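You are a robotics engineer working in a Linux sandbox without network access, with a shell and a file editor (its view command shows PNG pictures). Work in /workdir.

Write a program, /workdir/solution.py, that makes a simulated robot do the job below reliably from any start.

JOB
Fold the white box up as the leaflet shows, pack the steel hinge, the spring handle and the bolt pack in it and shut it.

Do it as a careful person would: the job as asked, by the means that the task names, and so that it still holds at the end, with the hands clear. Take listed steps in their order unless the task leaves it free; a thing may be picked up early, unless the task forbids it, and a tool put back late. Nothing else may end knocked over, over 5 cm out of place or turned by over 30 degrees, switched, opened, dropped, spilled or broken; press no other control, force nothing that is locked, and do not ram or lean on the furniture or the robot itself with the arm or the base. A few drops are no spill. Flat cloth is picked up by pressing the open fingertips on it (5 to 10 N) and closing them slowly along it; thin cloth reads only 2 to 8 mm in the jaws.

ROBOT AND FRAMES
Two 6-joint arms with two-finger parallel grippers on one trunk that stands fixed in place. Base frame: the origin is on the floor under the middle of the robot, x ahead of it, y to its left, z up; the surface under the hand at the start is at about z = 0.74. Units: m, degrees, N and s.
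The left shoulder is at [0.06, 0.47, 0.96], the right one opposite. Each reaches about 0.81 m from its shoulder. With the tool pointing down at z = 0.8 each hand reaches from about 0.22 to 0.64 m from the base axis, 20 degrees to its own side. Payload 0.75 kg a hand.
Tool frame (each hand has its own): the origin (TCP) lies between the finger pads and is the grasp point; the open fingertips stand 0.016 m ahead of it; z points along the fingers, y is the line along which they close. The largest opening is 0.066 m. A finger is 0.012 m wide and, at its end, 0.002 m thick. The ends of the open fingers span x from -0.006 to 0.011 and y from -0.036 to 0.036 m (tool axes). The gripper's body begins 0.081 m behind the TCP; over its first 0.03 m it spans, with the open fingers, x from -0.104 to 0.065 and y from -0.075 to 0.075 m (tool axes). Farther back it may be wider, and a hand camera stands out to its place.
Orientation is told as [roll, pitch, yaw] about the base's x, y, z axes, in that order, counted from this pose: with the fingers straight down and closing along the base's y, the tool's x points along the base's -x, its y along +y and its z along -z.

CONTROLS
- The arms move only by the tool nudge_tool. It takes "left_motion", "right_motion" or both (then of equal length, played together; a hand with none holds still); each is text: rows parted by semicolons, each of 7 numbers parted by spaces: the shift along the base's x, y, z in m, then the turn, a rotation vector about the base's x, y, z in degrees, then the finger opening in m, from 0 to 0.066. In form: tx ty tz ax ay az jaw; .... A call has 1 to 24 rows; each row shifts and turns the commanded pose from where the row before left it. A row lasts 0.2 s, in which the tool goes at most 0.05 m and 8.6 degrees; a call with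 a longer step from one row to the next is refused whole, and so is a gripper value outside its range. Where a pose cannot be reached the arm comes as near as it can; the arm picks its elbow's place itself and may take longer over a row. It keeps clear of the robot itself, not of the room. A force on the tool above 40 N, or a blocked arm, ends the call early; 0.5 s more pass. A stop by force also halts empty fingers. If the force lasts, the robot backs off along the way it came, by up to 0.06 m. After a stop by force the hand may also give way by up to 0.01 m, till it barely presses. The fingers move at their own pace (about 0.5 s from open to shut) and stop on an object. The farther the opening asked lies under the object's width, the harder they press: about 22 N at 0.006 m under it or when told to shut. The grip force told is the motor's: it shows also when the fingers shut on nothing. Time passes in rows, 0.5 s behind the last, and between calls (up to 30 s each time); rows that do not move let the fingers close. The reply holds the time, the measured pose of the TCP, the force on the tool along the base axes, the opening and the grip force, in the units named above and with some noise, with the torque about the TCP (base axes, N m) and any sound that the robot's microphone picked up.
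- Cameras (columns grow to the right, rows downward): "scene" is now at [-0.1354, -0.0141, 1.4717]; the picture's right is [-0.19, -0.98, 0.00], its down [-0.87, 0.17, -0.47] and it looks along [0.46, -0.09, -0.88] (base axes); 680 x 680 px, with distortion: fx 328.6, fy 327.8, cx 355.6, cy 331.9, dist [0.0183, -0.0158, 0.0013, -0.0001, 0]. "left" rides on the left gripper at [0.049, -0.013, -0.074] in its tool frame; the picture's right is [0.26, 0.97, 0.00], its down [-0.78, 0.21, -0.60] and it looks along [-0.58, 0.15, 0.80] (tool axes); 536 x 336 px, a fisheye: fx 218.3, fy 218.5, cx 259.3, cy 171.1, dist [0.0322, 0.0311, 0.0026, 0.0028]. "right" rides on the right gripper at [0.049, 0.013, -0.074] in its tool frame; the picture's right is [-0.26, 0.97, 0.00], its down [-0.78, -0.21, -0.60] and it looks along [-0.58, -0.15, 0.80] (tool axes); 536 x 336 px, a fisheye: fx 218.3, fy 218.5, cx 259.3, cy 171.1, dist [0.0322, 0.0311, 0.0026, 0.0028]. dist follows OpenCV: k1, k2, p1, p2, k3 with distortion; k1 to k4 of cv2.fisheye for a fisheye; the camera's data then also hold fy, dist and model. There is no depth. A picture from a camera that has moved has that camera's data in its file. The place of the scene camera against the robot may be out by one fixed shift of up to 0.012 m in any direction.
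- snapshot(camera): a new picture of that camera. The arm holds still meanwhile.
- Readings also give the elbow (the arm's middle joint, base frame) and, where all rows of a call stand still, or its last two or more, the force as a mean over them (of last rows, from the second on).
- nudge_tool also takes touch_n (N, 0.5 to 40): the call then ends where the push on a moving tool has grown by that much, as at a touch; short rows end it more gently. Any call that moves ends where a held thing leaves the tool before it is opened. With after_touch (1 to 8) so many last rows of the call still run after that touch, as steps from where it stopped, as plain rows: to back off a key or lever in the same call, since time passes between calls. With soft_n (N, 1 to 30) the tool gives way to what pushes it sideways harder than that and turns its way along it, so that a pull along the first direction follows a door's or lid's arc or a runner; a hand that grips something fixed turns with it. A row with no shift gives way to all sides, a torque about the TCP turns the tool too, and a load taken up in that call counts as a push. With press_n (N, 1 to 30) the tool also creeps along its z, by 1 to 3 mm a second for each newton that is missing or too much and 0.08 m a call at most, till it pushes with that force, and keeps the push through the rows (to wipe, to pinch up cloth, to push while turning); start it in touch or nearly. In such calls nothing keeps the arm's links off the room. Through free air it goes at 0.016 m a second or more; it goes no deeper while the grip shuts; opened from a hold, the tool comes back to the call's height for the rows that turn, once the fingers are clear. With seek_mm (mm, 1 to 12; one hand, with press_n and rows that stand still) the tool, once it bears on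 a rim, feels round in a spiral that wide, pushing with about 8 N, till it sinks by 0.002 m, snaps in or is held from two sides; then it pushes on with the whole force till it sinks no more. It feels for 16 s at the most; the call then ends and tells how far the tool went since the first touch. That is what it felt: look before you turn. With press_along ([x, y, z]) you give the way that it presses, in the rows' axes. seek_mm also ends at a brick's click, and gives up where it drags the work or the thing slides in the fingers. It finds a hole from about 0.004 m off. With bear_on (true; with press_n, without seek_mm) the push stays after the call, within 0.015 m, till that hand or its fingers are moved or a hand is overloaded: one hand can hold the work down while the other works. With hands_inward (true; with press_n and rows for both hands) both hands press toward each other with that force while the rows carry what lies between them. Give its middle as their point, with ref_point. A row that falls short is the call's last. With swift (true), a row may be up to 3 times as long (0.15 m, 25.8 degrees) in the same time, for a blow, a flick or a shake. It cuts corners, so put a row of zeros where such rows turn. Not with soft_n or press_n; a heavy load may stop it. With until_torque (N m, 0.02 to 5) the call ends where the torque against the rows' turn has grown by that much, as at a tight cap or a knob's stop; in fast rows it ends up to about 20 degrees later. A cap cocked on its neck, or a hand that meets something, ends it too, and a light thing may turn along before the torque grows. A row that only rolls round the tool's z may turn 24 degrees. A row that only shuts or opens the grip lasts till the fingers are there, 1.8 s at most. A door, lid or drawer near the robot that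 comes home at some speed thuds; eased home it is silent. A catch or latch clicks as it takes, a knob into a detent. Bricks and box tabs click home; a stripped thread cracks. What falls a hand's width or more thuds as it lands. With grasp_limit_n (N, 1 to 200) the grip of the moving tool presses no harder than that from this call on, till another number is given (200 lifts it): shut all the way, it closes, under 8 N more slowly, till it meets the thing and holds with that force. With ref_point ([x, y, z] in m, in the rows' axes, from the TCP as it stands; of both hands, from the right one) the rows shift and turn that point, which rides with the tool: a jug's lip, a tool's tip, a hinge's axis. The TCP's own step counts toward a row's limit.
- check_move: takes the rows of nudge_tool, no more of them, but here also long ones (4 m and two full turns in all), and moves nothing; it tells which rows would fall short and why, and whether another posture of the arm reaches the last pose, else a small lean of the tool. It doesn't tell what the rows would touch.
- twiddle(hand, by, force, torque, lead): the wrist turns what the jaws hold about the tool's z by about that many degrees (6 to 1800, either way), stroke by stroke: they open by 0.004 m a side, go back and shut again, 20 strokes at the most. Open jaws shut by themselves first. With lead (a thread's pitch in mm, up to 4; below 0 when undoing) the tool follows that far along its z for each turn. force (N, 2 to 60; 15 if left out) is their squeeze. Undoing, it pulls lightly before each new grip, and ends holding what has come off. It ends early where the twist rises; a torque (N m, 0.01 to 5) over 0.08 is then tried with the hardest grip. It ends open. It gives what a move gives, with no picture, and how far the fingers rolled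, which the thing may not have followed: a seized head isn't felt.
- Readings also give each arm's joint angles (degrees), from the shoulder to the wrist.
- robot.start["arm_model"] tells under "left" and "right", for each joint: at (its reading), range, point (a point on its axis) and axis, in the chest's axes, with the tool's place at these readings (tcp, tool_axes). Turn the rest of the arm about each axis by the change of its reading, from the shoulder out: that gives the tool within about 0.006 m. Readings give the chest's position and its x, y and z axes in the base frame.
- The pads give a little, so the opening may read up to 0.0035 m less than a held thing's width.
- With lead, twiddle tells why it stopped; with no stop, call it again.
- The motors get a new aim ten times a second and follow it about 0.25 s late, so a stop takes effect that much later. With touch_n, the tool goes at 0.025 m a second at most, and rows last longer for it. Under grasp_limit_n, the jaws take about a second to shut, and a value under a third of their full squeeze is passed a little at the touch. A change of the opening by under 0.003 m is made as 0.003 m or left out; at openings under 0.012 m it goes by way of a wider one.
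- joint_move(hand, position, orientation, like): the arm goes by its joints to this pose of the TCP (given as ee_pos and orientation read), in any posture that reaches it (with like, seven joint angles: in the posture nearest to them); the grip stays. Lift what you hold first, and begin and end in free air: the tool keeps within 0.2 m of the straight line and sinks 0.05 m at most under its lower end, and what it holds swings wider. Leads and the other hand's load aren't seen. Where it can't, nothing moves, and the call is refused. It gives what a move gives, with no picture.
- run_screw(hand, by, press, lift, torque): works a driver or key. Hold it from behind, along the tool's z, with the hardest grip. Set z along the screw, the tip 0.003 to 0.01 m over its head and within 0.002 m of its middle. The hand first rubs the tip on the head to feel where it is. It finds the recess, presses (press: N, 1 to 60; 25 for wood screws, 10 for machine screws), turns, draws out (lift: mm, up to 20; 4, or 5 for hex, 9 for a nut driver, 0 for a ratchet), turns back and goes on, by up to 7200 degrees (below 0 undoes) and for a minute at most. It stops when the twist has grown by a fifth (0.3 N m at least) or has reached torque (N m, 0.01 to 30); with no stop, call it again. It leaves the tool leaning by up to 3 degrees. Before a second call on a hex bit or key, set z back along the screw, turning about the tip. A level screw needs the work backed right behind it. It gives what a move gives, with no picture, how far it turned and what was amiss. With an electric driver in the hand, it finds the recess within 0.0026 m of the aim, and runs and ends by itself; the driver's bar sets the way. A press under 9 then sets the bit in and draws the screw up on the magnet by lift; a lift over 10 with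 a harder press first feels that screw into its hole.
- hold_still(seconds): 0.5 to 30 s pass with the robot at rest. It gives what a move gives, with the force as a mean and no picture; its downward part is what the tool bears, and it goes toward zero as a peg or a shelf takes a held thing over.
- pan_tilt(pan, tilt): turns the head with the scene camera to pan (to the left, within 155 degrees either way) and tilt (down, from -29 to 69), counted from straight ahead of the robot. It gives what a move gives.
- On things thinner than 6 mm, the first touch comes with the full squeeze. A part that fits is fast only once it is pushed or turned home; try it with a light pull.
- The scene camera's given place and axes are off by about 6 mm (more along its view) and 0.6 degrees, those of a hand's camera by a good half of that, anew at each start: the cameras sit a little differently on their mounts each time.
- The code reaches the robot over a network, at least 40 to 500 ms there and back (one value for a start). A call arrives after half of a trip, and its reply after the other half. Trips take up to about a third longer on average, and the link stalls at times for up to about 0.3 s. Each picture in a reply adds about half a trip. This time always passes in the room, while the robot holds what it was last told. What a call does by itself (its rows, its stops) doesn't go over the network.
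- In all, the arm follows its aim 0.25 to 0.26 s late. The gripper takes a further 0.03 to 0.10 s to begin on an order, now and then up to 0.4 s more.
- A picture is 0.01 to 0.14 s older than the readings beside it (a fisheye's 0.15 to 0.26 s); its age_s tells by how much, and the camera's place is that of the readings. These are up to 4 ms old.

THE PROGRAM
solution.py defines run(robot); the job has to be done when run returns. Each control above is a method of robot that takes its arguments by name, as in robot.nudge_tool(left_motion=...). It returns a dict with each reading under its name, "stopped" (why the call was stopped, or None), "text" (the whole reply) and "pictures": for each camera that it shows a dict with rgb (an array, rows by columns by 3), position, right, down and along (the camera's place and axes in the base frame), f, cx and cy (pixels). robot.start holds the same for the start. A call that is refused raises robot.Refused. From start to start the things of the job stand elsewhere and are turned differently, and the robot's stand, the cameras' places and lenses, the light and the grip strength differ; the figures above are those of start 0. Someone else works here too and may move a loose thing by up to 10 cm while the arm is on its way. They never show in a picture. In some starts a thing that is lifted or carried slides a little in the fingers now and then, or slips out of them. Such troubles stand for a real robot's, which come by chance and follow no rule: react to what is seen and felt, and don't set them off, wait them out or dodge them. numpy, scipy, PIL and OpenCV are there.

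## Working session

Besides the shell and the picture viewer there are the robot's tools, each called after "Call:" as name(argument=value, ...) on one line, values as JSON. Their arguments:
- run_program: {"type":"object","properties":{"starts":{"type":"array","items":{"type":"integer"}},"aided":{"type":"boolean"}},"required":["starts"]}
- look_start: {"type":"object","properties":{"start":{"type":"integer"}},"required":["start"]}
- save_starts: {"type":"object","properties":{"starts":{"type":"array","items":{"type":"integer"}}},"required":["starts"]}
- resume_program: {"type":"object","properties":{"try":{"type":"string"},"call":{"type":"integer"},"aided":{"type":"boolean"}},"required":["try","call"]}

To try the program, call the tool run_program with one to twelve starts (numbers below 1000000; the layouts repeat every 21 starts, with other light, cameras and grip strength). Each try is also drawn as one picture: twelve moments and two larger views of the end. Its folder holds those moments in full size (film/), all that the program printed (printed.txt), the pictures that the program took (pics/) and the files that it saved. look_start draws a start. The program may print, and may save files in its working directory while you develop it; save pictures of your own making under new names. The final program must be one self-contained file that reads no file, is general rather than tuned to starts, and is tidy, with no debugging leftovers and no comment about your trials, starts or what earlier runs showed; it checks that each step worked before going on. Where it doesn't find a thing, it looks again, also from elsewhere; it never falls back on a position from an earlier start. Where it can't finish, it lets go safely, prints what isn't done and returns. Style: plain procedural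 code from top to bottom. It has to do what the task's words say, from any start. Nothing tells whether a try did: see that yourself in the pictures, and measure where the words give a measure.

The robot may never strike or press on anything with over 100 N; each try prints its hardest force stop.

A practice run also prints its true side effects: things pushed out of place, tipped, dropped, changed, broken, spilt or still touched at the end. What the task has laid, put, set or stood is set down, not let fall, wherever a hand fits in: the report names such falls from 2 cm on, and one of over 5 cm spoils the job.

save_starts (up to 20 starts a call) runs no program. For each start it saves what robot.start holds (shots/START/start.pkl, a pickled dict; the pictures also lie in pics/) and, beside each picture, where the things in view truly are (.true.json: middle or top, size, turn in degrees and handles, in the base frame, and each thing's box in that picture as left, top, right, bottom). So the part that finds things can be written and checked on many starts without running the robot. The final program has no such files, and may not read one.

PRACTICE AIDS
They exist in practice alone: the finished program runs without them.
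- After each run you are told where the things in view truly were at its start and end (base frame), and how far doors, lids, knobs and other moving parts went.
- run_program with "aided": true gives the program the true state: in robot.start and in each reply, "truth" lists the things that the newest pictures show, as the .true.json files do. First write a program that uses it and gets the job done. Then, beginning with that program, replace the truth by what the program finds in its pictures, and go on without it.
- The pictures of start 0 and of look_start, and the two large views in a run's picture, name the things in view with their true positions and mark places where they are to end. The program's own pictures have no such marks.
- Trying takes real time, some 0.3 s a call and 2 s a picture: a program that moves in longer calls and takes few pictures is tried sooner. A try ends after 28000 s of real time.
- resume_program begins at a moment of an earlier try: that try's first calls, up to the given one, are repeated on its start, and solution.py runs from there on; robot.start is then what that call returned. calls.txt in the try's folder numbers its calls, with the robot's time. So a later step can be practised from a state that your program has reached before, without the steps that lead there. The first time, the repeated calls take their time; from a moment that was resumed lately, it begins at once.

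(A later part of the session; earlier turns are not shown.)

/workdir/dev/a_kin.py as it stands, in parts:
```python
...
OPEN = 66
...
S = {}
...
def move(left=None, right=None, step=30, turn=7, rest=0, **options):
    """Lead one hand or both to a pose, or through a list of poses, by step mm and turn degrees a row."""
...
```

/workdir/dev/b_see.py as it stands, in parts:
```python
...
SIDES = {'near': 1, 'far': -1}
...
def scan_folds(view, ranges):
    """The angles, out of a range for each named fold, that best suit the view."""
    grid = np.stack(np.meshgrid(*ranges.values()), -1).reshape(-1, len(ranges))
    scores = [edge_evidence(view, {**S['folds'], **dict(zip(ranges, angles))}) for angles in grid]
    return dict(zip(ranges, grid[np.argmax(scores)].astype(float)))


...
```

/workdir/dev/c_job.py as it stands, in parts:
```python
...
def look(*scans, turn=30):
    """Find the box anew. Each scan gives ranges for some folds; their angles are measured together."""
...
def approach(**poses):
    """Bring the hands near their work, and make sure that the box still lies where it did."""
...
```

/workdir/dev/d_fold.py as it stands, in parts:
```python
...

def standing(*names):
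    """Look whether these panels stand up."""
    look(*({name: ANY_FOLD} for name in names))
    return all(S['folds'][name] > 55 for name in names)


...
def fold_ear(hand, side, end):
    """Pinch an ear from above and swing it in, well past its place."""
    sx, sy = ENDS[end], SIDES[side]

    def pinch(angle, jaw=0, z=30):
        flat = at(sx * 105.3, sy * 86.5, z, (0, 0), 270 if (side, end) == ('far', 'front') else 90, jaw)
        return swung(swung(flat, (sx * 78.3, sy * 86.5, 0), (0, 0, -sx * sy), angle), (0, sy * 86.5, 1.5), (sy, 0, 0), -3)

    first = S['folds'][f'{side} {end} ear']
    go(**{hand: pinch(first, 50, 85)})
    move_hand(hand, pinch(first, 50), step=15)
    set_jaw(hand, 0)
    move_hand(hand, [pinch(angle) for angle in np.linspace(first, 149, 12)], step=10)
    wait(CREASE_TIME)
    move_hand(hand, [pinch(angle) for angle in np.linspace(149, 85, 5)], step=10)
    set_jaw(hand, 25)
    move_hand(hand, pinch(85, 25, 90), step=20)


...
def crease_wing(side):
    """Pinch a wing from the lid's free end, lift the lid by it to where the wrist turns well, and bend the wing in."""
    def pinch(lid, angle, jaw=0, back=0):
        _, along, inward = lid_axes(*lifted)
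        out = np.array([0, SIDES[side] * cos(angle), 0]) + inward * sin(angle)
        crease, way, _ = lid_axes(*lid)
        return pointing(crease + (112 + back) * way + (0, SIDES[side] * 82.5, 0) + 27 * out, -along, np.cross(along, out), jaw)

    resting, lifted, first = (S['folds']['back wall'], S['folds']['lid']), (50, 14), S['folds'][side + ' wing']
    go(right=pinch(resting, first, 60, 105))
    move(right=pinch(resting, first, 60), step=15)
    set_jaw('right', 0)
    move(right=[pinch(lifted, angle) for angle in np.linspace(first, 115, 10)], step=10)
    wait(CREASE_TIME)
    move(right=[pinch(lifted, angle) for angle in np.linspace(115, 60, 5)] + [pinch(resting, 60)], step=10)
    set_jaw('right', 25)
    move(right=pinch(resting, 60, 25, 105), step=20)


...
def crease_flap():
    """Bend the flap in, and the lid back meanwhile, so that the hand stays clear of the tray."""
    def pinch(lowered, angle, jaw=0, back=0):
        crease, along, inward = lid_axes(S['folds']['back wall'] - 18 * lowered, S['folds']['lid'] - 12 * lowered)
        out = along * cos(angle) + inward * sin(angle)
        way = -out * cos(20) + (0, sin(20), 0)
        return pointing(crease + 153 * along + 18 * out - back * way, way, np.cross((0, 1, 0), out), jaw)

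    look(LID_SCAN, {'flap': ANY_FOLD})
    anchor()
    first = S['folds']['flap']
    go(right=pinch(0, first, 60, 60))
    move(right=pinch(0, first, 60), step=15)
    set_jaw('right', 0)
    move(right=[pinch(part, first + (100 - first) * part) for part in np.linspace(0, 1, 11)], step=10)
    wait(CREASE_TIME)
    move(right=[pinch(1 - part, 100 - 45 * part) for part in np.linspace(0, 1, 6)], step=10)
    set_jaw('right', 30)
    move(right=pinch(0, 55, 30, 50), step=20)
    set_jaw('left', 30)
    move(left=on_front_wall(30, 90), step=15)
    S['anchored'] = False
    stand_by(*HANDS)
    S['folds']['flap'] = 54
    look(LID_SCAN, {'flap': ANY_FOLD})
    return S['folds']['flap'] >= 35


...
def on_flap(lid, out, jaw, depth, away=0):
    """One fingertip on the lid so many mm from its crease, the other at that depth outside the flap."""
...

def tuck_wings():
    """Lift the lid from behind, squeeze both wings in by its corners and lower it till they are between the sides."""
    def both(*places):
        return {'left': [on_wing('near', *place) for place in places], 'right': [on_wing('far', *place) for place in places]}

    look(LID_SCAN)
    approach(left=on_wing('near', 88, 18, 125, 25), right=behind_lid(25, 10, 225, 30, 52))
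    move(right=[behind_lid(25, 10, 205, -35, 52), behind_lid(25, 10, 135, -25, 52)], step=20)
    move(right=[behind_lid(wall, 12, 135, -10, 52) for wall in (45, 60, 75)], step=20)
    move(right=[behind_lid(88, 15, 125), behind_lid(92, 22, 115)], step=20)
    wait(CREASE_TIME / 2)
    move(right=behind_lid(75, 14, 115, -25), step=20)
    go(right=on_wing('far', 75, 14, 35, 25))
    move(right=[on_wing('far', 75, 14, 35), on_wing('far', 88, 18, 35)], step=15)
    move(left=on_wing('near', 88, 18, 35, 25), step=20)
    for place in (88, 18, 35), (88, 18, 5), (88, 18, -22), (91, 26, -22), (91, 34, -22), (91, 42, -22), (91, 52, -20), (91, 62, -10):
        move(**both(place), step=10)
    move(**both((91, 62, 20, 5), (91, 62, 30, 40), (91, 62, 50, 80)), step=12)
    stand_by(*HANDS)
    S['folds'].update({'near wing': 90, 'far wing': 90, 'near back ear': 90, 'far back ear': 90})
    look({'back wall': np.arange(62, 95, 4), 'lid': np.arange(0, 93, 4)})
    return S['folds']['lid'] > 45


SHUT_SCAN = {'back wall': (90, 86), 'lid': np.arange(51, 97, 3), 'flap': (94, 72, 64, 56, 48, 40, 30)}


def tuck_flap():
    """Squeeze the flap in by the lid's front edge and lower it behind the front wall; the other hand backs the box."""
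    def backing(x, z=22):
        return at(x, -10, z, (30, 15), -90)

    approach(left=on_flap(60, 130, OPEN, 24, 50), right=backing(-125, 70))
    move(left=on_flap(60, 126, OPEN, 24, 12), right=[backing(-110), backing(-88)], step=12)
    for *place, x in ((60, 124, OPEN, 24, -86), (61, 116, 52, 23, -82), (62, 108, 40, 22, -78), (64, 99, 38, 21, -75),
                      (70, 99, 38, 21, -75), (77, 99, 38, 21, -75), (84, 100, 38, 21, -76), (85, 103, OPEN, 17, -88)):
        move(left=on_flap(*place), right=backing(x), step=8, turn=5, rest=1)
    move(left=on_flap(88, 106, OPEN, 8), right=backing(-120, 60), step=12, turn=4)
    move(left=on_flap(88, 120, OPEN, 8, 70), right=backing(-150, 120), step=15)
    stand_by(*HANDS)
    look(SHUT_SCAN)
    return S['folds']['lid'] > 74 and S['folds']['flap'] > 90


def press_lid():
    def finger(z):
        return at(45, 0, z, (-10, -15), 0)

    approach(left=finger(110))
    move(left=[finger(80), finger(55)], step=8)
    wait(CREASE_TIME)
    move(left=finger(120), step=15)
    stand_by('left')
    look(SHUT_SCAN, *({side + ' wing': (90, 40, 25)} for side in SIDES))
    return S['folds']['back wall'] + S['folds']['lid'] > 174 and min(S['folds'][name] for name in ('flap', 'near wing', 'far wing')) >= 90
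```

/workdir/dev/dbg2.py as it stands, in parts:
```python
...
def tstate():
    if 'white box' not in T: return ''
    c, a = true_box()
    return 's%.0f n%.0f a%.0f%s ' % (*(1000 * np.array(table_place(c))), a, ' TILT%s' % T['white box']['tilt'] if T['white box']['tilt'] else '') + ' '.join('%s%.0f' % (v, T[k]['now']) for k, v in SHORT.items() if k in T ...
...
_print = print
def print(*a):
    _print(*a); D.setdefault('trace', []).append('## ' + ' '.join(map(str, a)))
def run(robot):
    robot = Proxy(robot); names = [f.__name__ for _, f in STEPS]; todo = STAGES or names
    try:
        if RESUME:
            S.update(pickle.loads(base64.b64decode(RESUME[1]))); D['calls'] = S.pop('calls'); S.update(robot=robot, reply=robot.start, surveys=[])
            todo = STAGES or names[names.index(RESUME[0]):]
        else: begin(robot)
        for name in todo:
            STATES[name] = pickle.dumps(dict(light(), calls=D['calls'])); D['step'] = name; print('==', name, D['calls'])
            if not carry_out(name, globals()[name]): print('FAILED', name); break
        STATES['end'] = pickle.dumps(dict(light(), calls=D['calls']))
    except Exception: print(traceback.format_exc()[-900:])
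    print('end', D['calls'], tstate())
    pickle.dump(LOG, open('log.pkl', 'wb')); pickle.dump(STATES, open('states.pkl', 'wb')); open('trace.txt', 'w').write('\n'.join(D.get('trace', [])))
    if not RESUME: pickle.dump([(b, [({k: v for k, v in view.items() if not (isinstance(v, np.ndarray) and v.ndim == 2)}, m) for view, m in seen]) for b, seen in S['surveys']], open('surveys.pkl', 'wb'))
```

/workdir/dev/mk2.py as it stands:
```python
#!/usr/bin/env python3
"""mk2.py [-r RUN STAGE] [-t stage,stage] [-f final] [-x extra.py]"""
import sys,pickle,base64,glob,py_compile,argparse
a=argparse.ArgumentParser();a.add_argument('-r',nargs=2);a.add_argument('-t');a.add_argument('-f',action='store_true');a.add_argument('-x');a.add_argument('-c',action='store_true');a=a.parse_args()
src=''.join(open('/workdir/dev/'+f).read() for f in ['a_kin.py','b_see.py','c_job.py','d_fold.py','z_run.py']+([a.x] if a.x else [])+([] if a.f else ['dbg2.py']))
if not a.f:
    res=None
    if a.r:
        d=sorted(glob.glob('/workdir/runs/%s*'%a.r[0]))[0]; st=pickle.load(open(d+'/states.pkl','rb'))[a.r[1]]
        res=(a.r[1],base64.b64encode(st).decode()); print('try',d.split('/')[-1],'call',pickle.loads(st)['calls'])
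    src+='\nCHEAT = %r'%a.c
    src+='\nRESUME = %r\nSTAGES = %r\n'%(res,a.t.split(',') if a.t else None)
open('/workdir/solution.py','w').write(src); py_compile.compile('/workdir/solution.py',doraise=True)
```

View /workdir/dev/m.png

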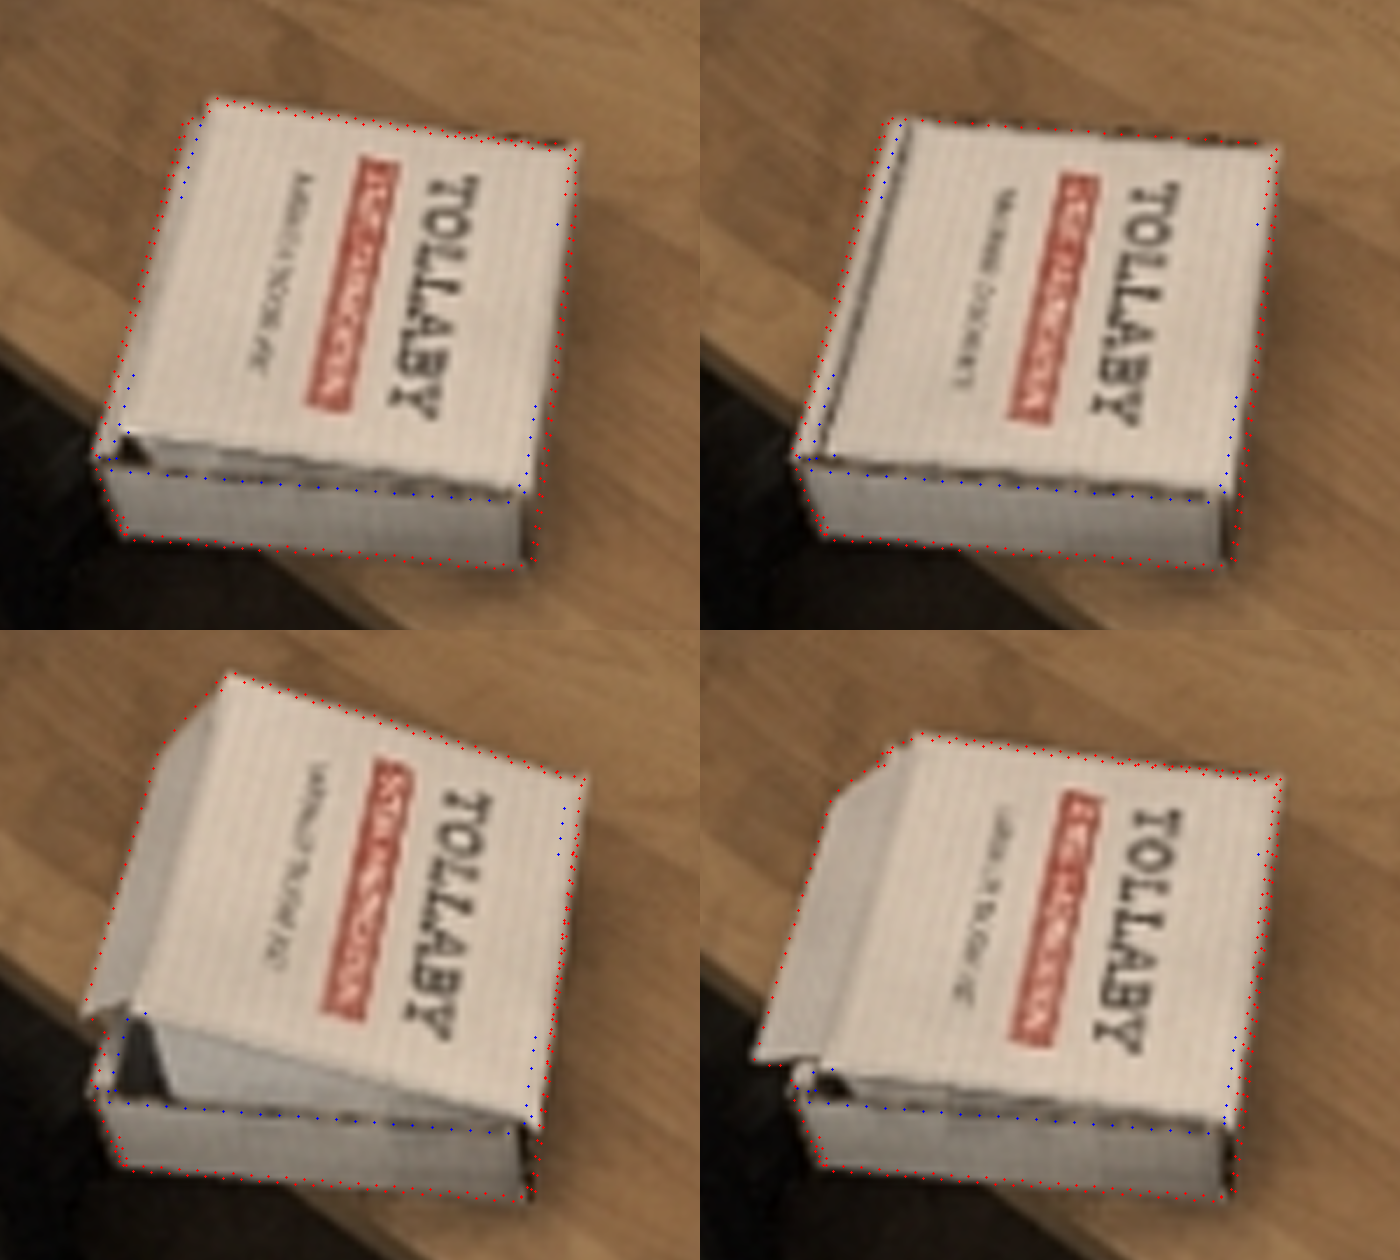

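```bash
cd /workdir/dev; python3 - <<'E'
s=open('d_fold.py').read()
s=s.replace('''SHUT_SCAN = {'back wall': (90, 86), 'lid': np.arange(51, 97, 3), 'flap': (94, 72, 64, 56, 48, 40, 30)}


''','')
s=s.replace('''def tuck_wings():''','''def lid_slope():
    return 180 - S['folds']['back wall'] - S['folds']['lid']


def tucked_in(*names):
    """Measure the lowered lid, and whether these of its flap and wings hang inside the tray or stick out over it."""
    view = look({'back wall': (88, 84), 'lid': np.arange(30, 97, 3), 'flap': (94, 66, 54, 40)})
    resting = min(72, 18 + 5 * lid_slope())
    for name in names:
        outside = resting - np.array((0, 9, 18)) if name == 'flap' else (40, 25)
        S['folds'].update(scan_folds(view, {name: (92, *outside)}))
    return all(S['folds'][name] > 90 for name in names)


def tuck_wings():''')
s=s.replace('''    look({'back wall': np.arange(62, 95, 4), 'lid': np.arange(0, 93, 4)})
    return S['folds']['lid'] > 45
''','''    look({'back wall': np.arange(24, 93, 4), 'lid': np.arange(0, 81, 4)})
    return lid_slope() < 45
''')
s=s.replace('''    approach(left=on_flap(60, 130, OPEN, 24, 50), right=backing(-125, 70))
    move(left=on_flap(60, 126, OPEN, 24, 12), right=[backing(-110), backing(-88)], step=12)
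    for *place, x in (''','''    tucked_in('flap')
    first = np.clip(87 - lid_slope(), 45, 74)
    approach(left=on_flap(first, 130, OPEN, 24, 50), right=backing(-125, 70))
    move(left=on_flap(first, 126, OPEN, 24, 12), right=[backing(-110), backing(-88)], step=12)
    for lid, *place, x in (''')
s=s.replace("move(left=on_flap(*place), right=backing(x), step=8, turn=5, rest=1)","move(left=on_flap(max(lid, first), *place), right=backing(x), step=8, turn=5, rest=1)")
s=s.replace('''    look(SHUT_SCAN)
    return S['folds']['lid'] > 74 and S['folds']['flap'] > 90
''','''    return tucked_in('flap') and lid_slope() < 16
''')
s=s.replace('''    look(SHUT_SCAN, *({side + ' wing': (90, 40, 25)} for side in SIDES))
    return S['folds']['back wall'] + S['folds']['lid'] > 174 and min(S['folds'][name] for name in ('flap', 'near wing', 'far wing')) >= 90
''','''    return tucked_in('flap', 'near wing', 'far wing') and lid_slope() < 4
''')
s=s.replace("first = np.clip(87 - lid_slope(), 45, 74)","first = np.clip(87 - lid_slope(), 56, 74)")
s=s.replace('''def standing(*names):''','''def bend_of(name):
    """A panel's measured fold; a slight one can't be told from none."""
    return S['folds'][name] * (S['folds'][name] > 25)


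def standing(*names):''')
s=s.replace("first = S['folds'][f'{side} {end} ear']","first = bend_of(f'{side} {end} ear')").replace("(50, 14), S['folds'][side + ' wing']","(50, 14), bend_of(side + ' wing')").replace("first = S['folds']['flap']","first = bend_of('flap')")
open('d_fold.py','w').write(s)
s=open('dbg2.py').read()
s=s.replace('''def print(*a):
    _print(*a); D''','''def print(*a):
    t = ' '.join(map(str, a))
    if any(k in t for k in ('BAD', 'Trouble', 'did not', 'FAILED', 'end ', 'Error', 'stopped', 'thud', 'While')): _print(t[:230].replace('(the readings are from after the stop); the commanded pose is now the measured one', ''))
    D''')
s=s.replace("print('end', D['calls'], tstate())","print('end', D['calls'], tstate(), ' '.join(S['heard']))")
open('dbg2.py','w').write(s)
E
./mk2.py
```

```text
(no output)
```

Call:
run_program(starts=[9,15,16,19], aided=true)

```text
start 9: the program ran to its end; ended at 723 s after 407 calls; force stops 0; side effects: none; picture: runs/060_start9/film.png
truly, at the start (base frame, m): white box middle [0.313, -0.263, 0.741], turned 102.0 degrees; steel hinge middle [0.38, 0.017, 0.749], turned -171.0 degrees; white box inside top [0.311, -0.264, 0.743], turned 102.0 degrees; spring handle middle [0.527, 0.024, 0.752], turned -106.0 degrees; bolt pack middle [0.591, -0.184, 0.75], turned -148.0 degrees; white box right side middle [0.289, -0.153, 0.741], turned to -0.0 degrees (shut 90.0, open 0.0); white box right front ear middle [0.395, -0.131, 0.741], turned to -0.0 degrees (shut 90.0, open 0.0); white box right back ear middle [0.184, -0.175, 0.741], turned to 0.0 degrees (shut 90.0, open 0.0); white box left side middle [0.336, -0.374, 0.741], turned to -0.0 degrees (shut 90.0, open 0.0); white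 box front wall middle [0.419, -0.241, 0.741], turned to -0.0 degrees (shut 90.0, open 0.0); white box back wall middle [0.207, -0.286, 0.741], turned to -0.0 degrees (shut 90.0, open 0.0); white box wall top middle [0.448, -0.235, 0.741], turned to -0.0 degrees (shut 90.0, open 0.0); white box left back ear middle [0.23, -0.396, 0.741], turned to 0.0 degrees (shut 90.0, open 0.0); white box left front ear middle [0.441, -0.352, 0.741], turned to -0.0 degrees (shut 90.0, open 0.0); white box inner wall middle [0.477, -0.229, 0.741], turned to -0.0 degrees (shut 90.0, open 0.0); leaflet middle [0.511, -0.546, 0.873], turned -132.0 degrees
truly, at the end (base frame, m): white box middle [0.381, 0.017, 0.741], turned 167.0 degrees; steel hinge middle [0.592, 0.219, 0.749], turned 155.0 degrees; white box inside top [0.381, 0.015, 0.743], turned 167.0 degrees; spring handle middle [0.643, -0.087, 0.752], turned -147.0 degrees; bolt pack middle [0.591, -0.184, 0.75], turned -148.0 degrees; white box lid flap middle [0.311, -0.285, 0.742], turned to 0.0 degrees (shut 90.0, open 0.0); white box right front ear middle [0.333, 0.112, 0.777], turned to 83.2 degrees (shut 90.0, open 0.0); white box wall top middle [0.41, 0.137, 0.774], turned to 89.5 degrees (shut 90.0, open 0.0); leaflet middle [0.511, -0.546, 0.873], turned -132.0 degrees; white box inner wall middle [0.404, 0.115, 0.761], turned to 93.5 degrees (shut 90.0, open 0.0); white box front wall middle [0.405, 0.118, 0.756], turned to 33.3 degrees (shut 90.0, open 0.0); white box lid middle [0.333, -0.189, 0.742], turned to -0.0 degrees (shut 90.0, open 0.0); white box left lid wing middle [0.432, -0.216, 0.742], turned to 0.2 degrees (shut 90.0, open 0.0); white box right lid wing middle [0.233, -0.169, 0.742], turned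 to 0.2 degrees (shut 90.0, open 0.0); white box right side middle [0.288, 0.039, 0.766], turned to 68.7 degrees (shut 90.0, open 0.0); white box left front ear middle [0.461, 0.08, 0.773], turned to 87.4 degrees (shut 90.0, open 0.0)
truly, parts that move: white box right side turns from 90 (shut) to 0 (open) degrees: -0 at the start, -1.6 to 139.8 on the way, 68.7 at the end; white box right front ear turns from 90 (shut) to 0 (open) degrees: -0 at the start, -10.7 to 136.1 on the way, 83.2 at the end; white box right back ear turns from 90 (shut) to 0 (open) degrees: 0 at the start, -10.6 to 144.1 on the way, 84.9 at the end; white box left side turns from 90 (shut) to 0 (open) degrees: -0 at the start, -0 to 138.1 on the way, 79 at the end; white box front wall turns from 90 (shut) to 0 (open) degrees: -0 at the start, -0 to 93.6 on the way, 33.3 at the end; white box back wall turns from 90 (shut) to 0 (open) degrees: -0 at the start, -0.7 to 0.6 on the way, 0 at the end; white box wall top turns from 90 (shut) to 0 (open) degrees: -0 at the start, -0 to 96.2 on the way, 89.5 at the end; white box left back ear turns from 90 (shut) to 0 (open) degrees: 0 at the start, -7.1 to 142.2 on the way, 83.8 at the end
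   !! 149 ['stopped in row 14 (right hand): the held thing left the tool; the commanded pose is now the measured one']
It did not yet work to raise_far_side.
320 look s -1,1,-0 FW~50 WT~84(BAD) IW~24(BAD) | s284 n262 a75 RS83 LS82 RF82 LF87 RB85 LB84 FW52 WT54 IW52
It did not yet work to roll_front.
357 look s -2,0,-0 FW~30 WT~84 IW~0(BAD) | s289 n262 a74 RS67 LS78 RF98 LF100 RB85 LB84 FW28 WT82 IW92
It did not yet work to roll_front.
362 look s -2,1,-0 FW~30 WT~84 IW~0(BAD) | s289 n262 a74 RS67 LS78 RF98 LF100 RB85 LB84 FW28 WT82 IW92
403 look s -2,1,-0 FW~30 WT~84 IW~72(BAD) | s281 n257 a77 RS69 LS79 RF83 LF87 RB85 LB84 FW33 WT90 IW94
It did not yet work to roll_front.
FAILED roll_front
end 407 s281 n257 a77 RS69 LS79 RF83 LF87 RB85 LB84 FW33 WT90 IW94

start 15: the program ran to its end; ended at 600 s after 342 calls; force stops 0; side effects: none; picture: runs/060_start15/film.png
truly, at the start (base frame, m): white box middle [0.365, -0.189, 0.741], turned 171.0 degrees; steel hinge middle [0.476, 0.032, 0.749], turned -109.0 degrees; white box inside top [0.365, -0.191, 0.743], turned 171.0 degrees; spring handle middle [0.551, -0.003, 0.752], turned -130.0 degrees; bolt pack middle [0.621, -0.157, 0.75], turned -126.0 degrees; white box left back ear middle [0.461, -0.313, 0.741], turned to 0.0 degrees (shut 90.0, open 0.0); leaflet middle [0.511, -0.545, 0.873], turned -130.0 degrees; white box left lid wing middle [0.434, -0.417, 0.741], turned to 0.0 degrees (shut 90.0, open 0.0); white box inner wall middle [0.391, -0.024, 0.741], turned to -0.0 degrees (shut 90.0, open 0.0); white box wall top middle [0.387, -0.053, 0.741], turned to -0.0 degrees (shut 90.0, open 0.0); white box back wall middle [0.349, -0.296, 0.741], turned to -0.0 degrees (shut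 90.0, open 0.0); white box left side middle [0.477, -0.207, 0.741], turned to -0.0 degrees (shut 90.0, open 0.0); white box lid middle [0.333, -0.398, 0.741], turned to 0.0 degrees (shut 90.0, open 0.0); white box right front ear middle [0.27, -0.066, 0.741], turned to -0.0 degrees (shut 90.0, open 0.0); white box front wall middle [0.382, -0.082, 0.741], turned to -0.0 degrees (shut 90.0, open 0.0); white box lid flap middle [0.318, -0.495, 0.741], turned to 0.0 degrees (shut 90.0, open 0.0)
truly, at the end (base frame, m): white box middle [0.382, 0.007, 0.741], turned 167.0 degrees; steel hinge middle [0.59, 0.21, 0.749], turned -26.0 degrees; white box inside top [0.381, 0.005, 0.743], turned 167.0 degrees; spring handle middle [0.615, -0.042, 0.752], turned -132.0 degrees; bolt pack middle [0.621, -0.157, 0.75], turned -126.0 degrees; white box lid flap middle [0.311, -0.295, 0.742], turned to 0.0 degrees (shut 90.0, open 0.0); white box right front ear middle [0.343, 0.096, 0.769], turned to 89.6 degrees (shut 90.0, open 0.0); white box wall top middle [0.399, 0.083, 0.795], turned to 82.1 degrees (shut 90.0, open 0.0); leaflet middle [0.511, -0.545, 0.873], turned -130.0 degrees; white box lid middle [0.333, -0.199, 0.742], turned to -0.0 degrees (shut 90.0, open 0.0); white box front wall middle [0.4, 0.086, 0.768], turned to 89.5 degrees (shut 90.0, open 0.0); white box inner wall middle [0.399, 0.08, 0.769], turned to 97.1 degrees (shut 90.0, open 0.0); white box right lid wing middle [0.233, -0.179, 0.742], turned to 0.1 degrees (shut 90.0, open 0.0); white box left lid wing middle [0.432, -0.226, 0.742], turned to 0.6 degrees (shut 90.0, open 0.0); white box right side middle [0.297, 0.027, 0.768], turned to 88.9 degrees (shut 90.0, open 0.0); white box left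 front ear middle [0.456, 0.07, 0.769], turned to 89.6 degrees (shut 90.0, open 0.0)
truly, parts that move: white box left back ear turns from 90 (shut) to 0 (open) degrees: 0 at the start, -6.8 to 142.1 on the way, 83.6 at the end; white box left lid wing turns from 90 (shut) to 0 (open) degrees: 0 at the start, 0 to 0.6 on the way, 0.6 at the end; white box inner wall turns from 90 (shut) to 0 (open) degrees: -0 at the start, -0 to 110.1 on the way, 97.1 at the end; white box wall top turns from 90 (shut) to 0 (open) degrees: -0 at the start, -0 to 96.7 on the way, 82.1 at the end; white box back wall turns from 90 (shut) to 0 (open) degrees: -0 at the start, -0.2 to 1.2 on the way, 0 at the end; white box left side turns from 90 (shut) to 0 (open) degrees: -0 at the start, -0 to 138 on the way, 88.9 at the end; white box lid turns from 90 (shut) to 0 (open) degrees: 0 at the start, -0.1 to 0.1 on the way, -0 at the end; white box right front ear turns from 90 (shut) to 0 (open) degrees: -0 at the start, -12.5 to 139.1 on the way, 89.6 at the end
255 look s -0,-1,-0 FW~90 WT~0(BAD) IW~96 | s276 n262 a75 RS89 LS89 RF90 LF90 RB84 LB84 FW90 WT79 IW100
It did not yet work to roll_front.
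260 look s -0,-1,-0 FW~90 WT~28(BAD) IW~96 | s276 n262 a75 RS89 LS89 RF90 LF90 RB84 LB84 FW90 WT79 IW100
292 look s -1,-0,-0 FW~90 WT~28(BAD) IW~72(BAD) | s280 n264 a74 RS89 LS89 RF90 LF90 RB84 LB84 FW90 WT81 IW98
It did not yet work to roll_front.
338 look s -1,-1,0 FW~90 WT~0(BAD) IW~96 | s275 n265 a77 RS89 LS89 RF90 LF90 RB84 LB84 FW90 WT82 IW97
It did not yet work to roll_front.
FAILED roll_front
end 342 s275 n265 a77 RS89 LS89 RF90 LF90 RB84 LB84 FW90 WT82 IW97 click, click

start 16: the program ran to its end; ended at 617 s after 350 calls; force stops 1, the hardest at 40 N; side effects: none; picture: runs/060_start16/film.png
truly, at the start (base frame, m): white box middle [0.364, -0.175, 0.741], turned 151.0 degrees; steel hinge middle [0.519, 0.118, 0.749], turned -107.0 degrees; white box inside top [0.363, -0.177, 0.743], turned 151.0 degrees; spring handle middle [0.594, 0.061, 0.752], turned -119.0 degrees; bolt pack middle [0.602, -0.201, 0.75], turned -149.0 degrees; white box right front ear middle [0.316, -0.027, 0.741], turned to -0.0 degrees (shut 90.0, open 0.0); white box inner wall middle [0.444, -0.028, 0.741], turned to -0.0 degrees (shut 90.0, open 0.0); white box wall top middle [0.43, -0.054, 0.741], turned to -0.0 degrees (shut 90.0, open 0.0); white box front wall middle [0.415, -0.08, 0.741], turned to -0.0 degrees (shut 90.0, open 0.0); white box back wall middle [0.312, -0.27, 0.741], turned to -0.0 degrees (shut 90.0, open 0.0); white box left back ear middle [0.411, -0.324, 0.741], turned to 0.0 degrees (shut 90.0, open 0.0); white box right side middle [0.264, -0.121, 0.741], turned to -0.0 degrees (shut 90.0, open 0.0); white box left side middle [0.463, -0.23, 0.741], turned to -0.0 degrees (shut 90.0, open 0.0); white box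 lid middle [0.262, -0.361, 0.741], turned to 0.0 degrees (shut 90.0, open 0.0); white box left lid wing middle [0.351, -0.413, 0.741], turned to 0.0 degrees (shut 90.0, open 0.0); white box right back ear middle [0.213, -0.216, 0.741], turned to 0.0 degrees (shut 90.0, open 0.0)
truly, at the end (base frame, m): white box middle [0.383, 0.012, 0.741], turned 166.0 degrees; steel hinge middle [0.597, 0.211, 0.749], turned -26.0 degrees; white box inside top [0.383, 0.01, 0.743], turned 166.0 degrees; spring handle middle [0.645, 0.262, 0.752], turned -20.0 degrees; bolt pack middle [0.602, -0.201, 0.75], turned -149.0 degrees; white box lid flap middle [0.307, -0.289, 0.742], turned to 0.1 degrees (shut 90.0, open 0.0); white box wall top middle [0.412, 0.124, 0.786], turned to 31.1 degrees (shut 90.0, open 0.0); white box inner wall middle [0.406, 0.102, 0.802], turned to 69.3 degrees (shut 90.0, open 0.0); white box right front ear middle [0.344, 0.107, 0.772], turned to 80.9 degrees (shut 90.0, open 0.0); white box front wall middle [0.408, 0.107, 0.762], turned to 50.4 degrees (shut 90.0, open 0.0); white box lid middle [0.331, -0.193, 0.741], turned to -0.0 degrees (shut 90.0, open 0.0); white box left lid wing middle [0.43, -0.222, 0.742], turned to 0.4 degrees (shut 90.0, open 0.0); white box right lid wing middle [0.231, -0.171, 0.742], turned to 0.5 degrees (shut 90.0, open 0.0); white box right side middle [0.296, 0.034, 0.768], turned to 82.2 degrees (shut 90.0, open 0.0); white box left front ear middle [0.462, 0.074, 0.772], turned to 85.7 degrees (shut 90.0, open 0.0); leaflet middle [0.641, -0.374, 0.873], turned -134.0 degrees
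truly, parts that move: white box right front ear turns from 90 (shut) to 0 (open) degrees: -0 at the start, -8.4 to 136.1 on the way, 80.9 at the end; white box inner wall turns from 90 (shut) to 0 (open) degrees: -0 at the start, -4.8 to 122 on the way, 69.3 at the end; white box wall top turns from 90 (shut) to 0 (open) degrees: -0 at the start, -0 to 60.5 on the way, 31.1 at the end; white box front wall turns from 90 (shut) to 0 (open) degrees: -0 at the start, -0 to 93.9 on the way, 50.4 at the end; white box back wall turns from 90 (shut) to 0 (open) degrees: -0 at the start, -0.7 to 0.3 on the way, 0 at the end; white box left back ear turns from 90 (shut) to 0 (open) degrees: 0 at the start, -7.2 to 140.1 on the way, 81.7 at the end; white box right side turns from 90 (shut) to 0 (open) degrees: -0 at the start, -0.7 to 138.7 on the way, 82.2 at the end; white box left side turns from 90 (shut) to 0 (open) degrees: -0 at the start, -0 to 138.1 on the way, 82.1 at the end
   !! 248 ['stopped in row 2 (left hand): the force on the tool passed its limit at 40 N ']
Trouble while trying to roll_front: stopped in row 2 (left hand): the force on the tool passed its limit at 40 N 
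259 look s -1,-1,-0 FW~50 WT~56(BAD) IW~0(BAD) | s279 n262 a73 RS82 LS82 RF81 LF86 RB84 LB82 FW52 WT29 IW23
300 look s -0,0,0 FW~50 WT~0(BAD) IW~24(BAD) | s261 n279 a77 RS75 LS81 RF80 LF86 RB84 LB82 FW47 WT20 IW10
It did not yet work to roll_front.
346 look s -1,1,-1 FW~40(BAD) WT~84(BAD) IW~24(BAD) | s279 n262 a76 RS82 LS82 RF81 LF86 RB83 LB82 FW50 WT31 IW69
It did not yet work to roll_front.
FAILED roll_front
end 350 s279 n262 a76 RS82 LS82 RF81 LF86 RB83 LB82 FW50 WT31 IW69

start 19: the program ran to its end; ended at 978 s after 560 calls; force stops 0; side effects: none; picture: runs/060_start19/film.png
truly, at the start (base frame, m): white box middle [0.409, -0.227, 0.741], turned 124.0 degrees; steel hinge middle [0.4, 0.058, 0.749], turned -146.0 degrees; white box inside top [0.407, -0.228, 0.743], turned 124.0 degrees; spring handle middle [0.502, -0.016, 0.752], turned -120.0 degrees; bolt pack middle [0.586, -0.038, 0.75], turned -92.0 degrees; white box right front ear middle [0.436, -0.074, 0.741], turned to -0.0 degrees (shut 90.0, open 0.0); white box right side middle [0.346, -0.133, 0.741], turned to -0.0 degrees (shut 90.0, open 0.0); white box back wall middle [0.318, -0.287, 0.741], turned to -0.0 degrees (shut 90.0, open 0.0); white box right back ear middle [0.256, -0.193, 0.741], turned to 0.0 degrees (shut 90.0, open 0.0); white box left back ear middle [0.381, -0.381, 0.741], turned to 0.0 degrees (shut 90.0, open 0.0); white box lid middle [0.232, -0.344, 0.741], turned to 0.0 degrees (shut 90.0, open 0.0); white box left side middle [0.471, -0.322, 0.741], turned to -0.0 degrees (shut 90.0, open 0.0); white box right lid wing middle [0.173, -0.261, 0.741], turned to 0.0 degrees (shut 90.0, open 0.0); white box front wall middle [0.499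, -0.168, 0.741], turned to -0.0 degrees (shut 90.0, open 0.0); white box wall top middle [0.524, -0.151, 0.741], turned to -0.0 degrees (shut 90.0, open 0.0); white box inner wall middle [0.548, -0.135, 0.741], turned to -0.0 degrees (shut 90.0, open 0.0)
truly, at the end (base frame, m): white box middle [0.378, 0.012, 0.741], turned 167.0 degrees; steel hinge middle [0.586, 0.233, 0.749], turned 156.0 degrees; white box inside top [0.377, 0.01, 0.743], turned 167.0 degrees; spring handle middle [0.655, 0.16, 0.752], turned -29.0 degrees; bolt pack middle [0.682, -0.145, 0.75], turned -148.0 degrees; white box lid flap middle [0.31, -0.29, 0.742], turned to 0.0 degrees (shut 90.0, open 0.0); leaflet middle [0.483, -0.544, 0.873], turned -144.0 degrees; white box right front ear middle [0.339, 0.101, 0.769], turned to 89.6 degrees (shut 90.0, open 0.0); white box wall top middle [0.395, 0.088, 0.795], turned to 80.8 degrees (shut 90.0, open 0.0); white box front wall middle [0.396, 0.092, 0.768], turned to 89.5 degrees (shut 90.0, open 0.0); white box lid middle [0.332, -0.194, 0.741], turned to 0.0 degrees (shut 90.0, open 0.0); white box inner wall middle [0.394, 0.085, 0.769], turned to 98.4 degrees (shut 90.0, open 0.0); white box left lid wing middle [0.431, -0.22, 0.742], turned to 0.6 degrees (shut 90.0, open 0.0); white box right lid wing middle [0.231, -0.175, 0.742], turned to 0.4 degrees (shut 90.0, open 0.0); white box right side middle [0.293, 0.031, 0.768], turned to 88.9 degrees (shut 90.0, open 0.0); white box left front ear middle [0.451, 0.076, 0.769], turned to 89.6 degrees (shut 90.0, open 0.0)
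truly, parts that move: white box right front ear turns from 90 (shut) to 0 (open) degrees: -0 at the start, -9.1 to 139 on the way, 89.6 at the end; white box right side turns from 90 (shut) to 0 (open) degrees: -0 at the start, -1 to 139.1 on the way, 88.9 at the end; white box back wall turns from 90 (shut) to 0 (open) degrees: -0 at the start, -0.1 to 1.2 on the way, -0 at the end; white box right back ear turns from 90 (shut) to 0 (open) degrees: 0 at the start, -9.1 to 144 on the way, 84.2 at the end; white box left back ear turns from 90 (shut) to 0 (open) degrees: 0 at the start, -7 to 140.8 on the way, 82.8 at the end; white box lid turns from 90 (shut) to 0 (open) degrees: 0 at the start, -0.1 to 0.1 on the way, 0 at the end; white box left side turns from 90 (shut) to 0 (open) degrees: -0 at the start, -0.1 to 138 on the way, 88.9 at the end; white box right lid wing turns from 90 (shut) to 0 (open) degrees: 0 at the start, 0 to 0.5 on the way, 0.4 at the end
It did not yet work to tow.
It did not yet work to tow.
   !! 269 ['stopped in row 7 (right hand): the held thing left the tool; the commanded pose is now the measured one']
It did not yet work to raise_far_side.
   !! 302 ['stopped in row 12 (right hand): the held thing left the tool; the commanded pose is now the measured one']
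It did not yet work to raise_far_side.
473 look s -0,0,0 FW~90 WT~0(BAD) IW~96 | s282 n258 a75 RS89 LS89 RF90 LF90 RB84 LB83 FW90 WT76 IW103
It did not yet work to roll_front.
478 look s 0,-0,0 FW~90 WT~28(BAD) IW~72(BAD) | s282 n258 a75 RS89 LS89 RF90 LF90 RB84 LB83 FW90 WT76 IW103
510 look s 0,0,0 FW~90 WT~28(BAD) IW~72(BAD) | s286 n261 a74 RS89 LS89 RF90 LF90 RB84 LB83 FW90 WT80 IW99
It did not yet work to roll_front.
556 look s 0,-0,1 FW~90 WT~28(BAD) IW~72(BAD) | s276 n259 a77 RS89 LS89 RF90 LF90 RB84 LB83 FW90 WT81 IW98
It did not yet work to roll_front.
FAILED roll_front
end 560 s276 n259 a77 RS89 LS89 RF90 LF90 RB84 LB83 FW90 WT81 IW98 click, click
```

```bash
cd /workdir; ls; wc -l dev/*.py solution.py; cat mk2.py
```

```text
__pycache__
dev
pics
runs
shots
solution.py
start0
   353 dev/a_kin.py
    17 dev/an1.py
    21 dev/an2.py
    32 dev/an3.py
    30 dev/an4.py
    18 dev/an5.py
    10 dev/an6.py
    18 dev/an7.py
    14 dev/an8.py
   472 dev/b_see.py
   293 dev/c_job.py
    24 dev/cam.py
   227 dev/core.py
   515 dev/d_fold.py
    54 dev/dbg.py
    82 dev/dbg2.py
    47 dev/dry.py
    33 dev/e1.py
    32 dev/e2.py
    34 dev/e3.py
    74 dev/e4.py
    97 dev/e5.py
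   213 dev/e6.py
   213 dev/e6_full.py
    40 dev/fit0.py
    17 dev/g1.py
    23 dev/g2.py
     4 dev/g3.py
    10 dev/g4.py
     9 dev/g5.py
     4 dev/g6.py
    29 dev/geo.py
    18 dev/kin.py
    13 dev/lay.py
    11 dev/lg.py
    13 dev/lib0.py
    11 dev/mk.py
    13 dev/mk2.py
    18 dev/mont.py
    31 dev/opt.py
    14 dev/t1.py
    13 dev/t10.py
    16 dev/t11.py
    16 dev/t11b.py
    20 dev/t12.py
    19 dev/t13.py
    11 dev/t14.py
     8 dev/t15.py
     8 dev/t16.py
     5 dev/t17.py
     7 dev/t18.py
    12 dev/t19.py
    10 dev/t2.py
    40 dev/t3.py
    10 dev/t4.py
    12 dev/t5.py
    17 dev/t6.py
     9 dev/t7.py
    20 dev/t8.py
    20 dev/t9.py
    23 dev/tb.py
    14 dev/v1.py
    10 dev/v2.py
     8 dev/x_views.py
    50 dev/z_run.py
  1769 solution.py
  5348 totalcat: mk2.py: No such file or directory
```

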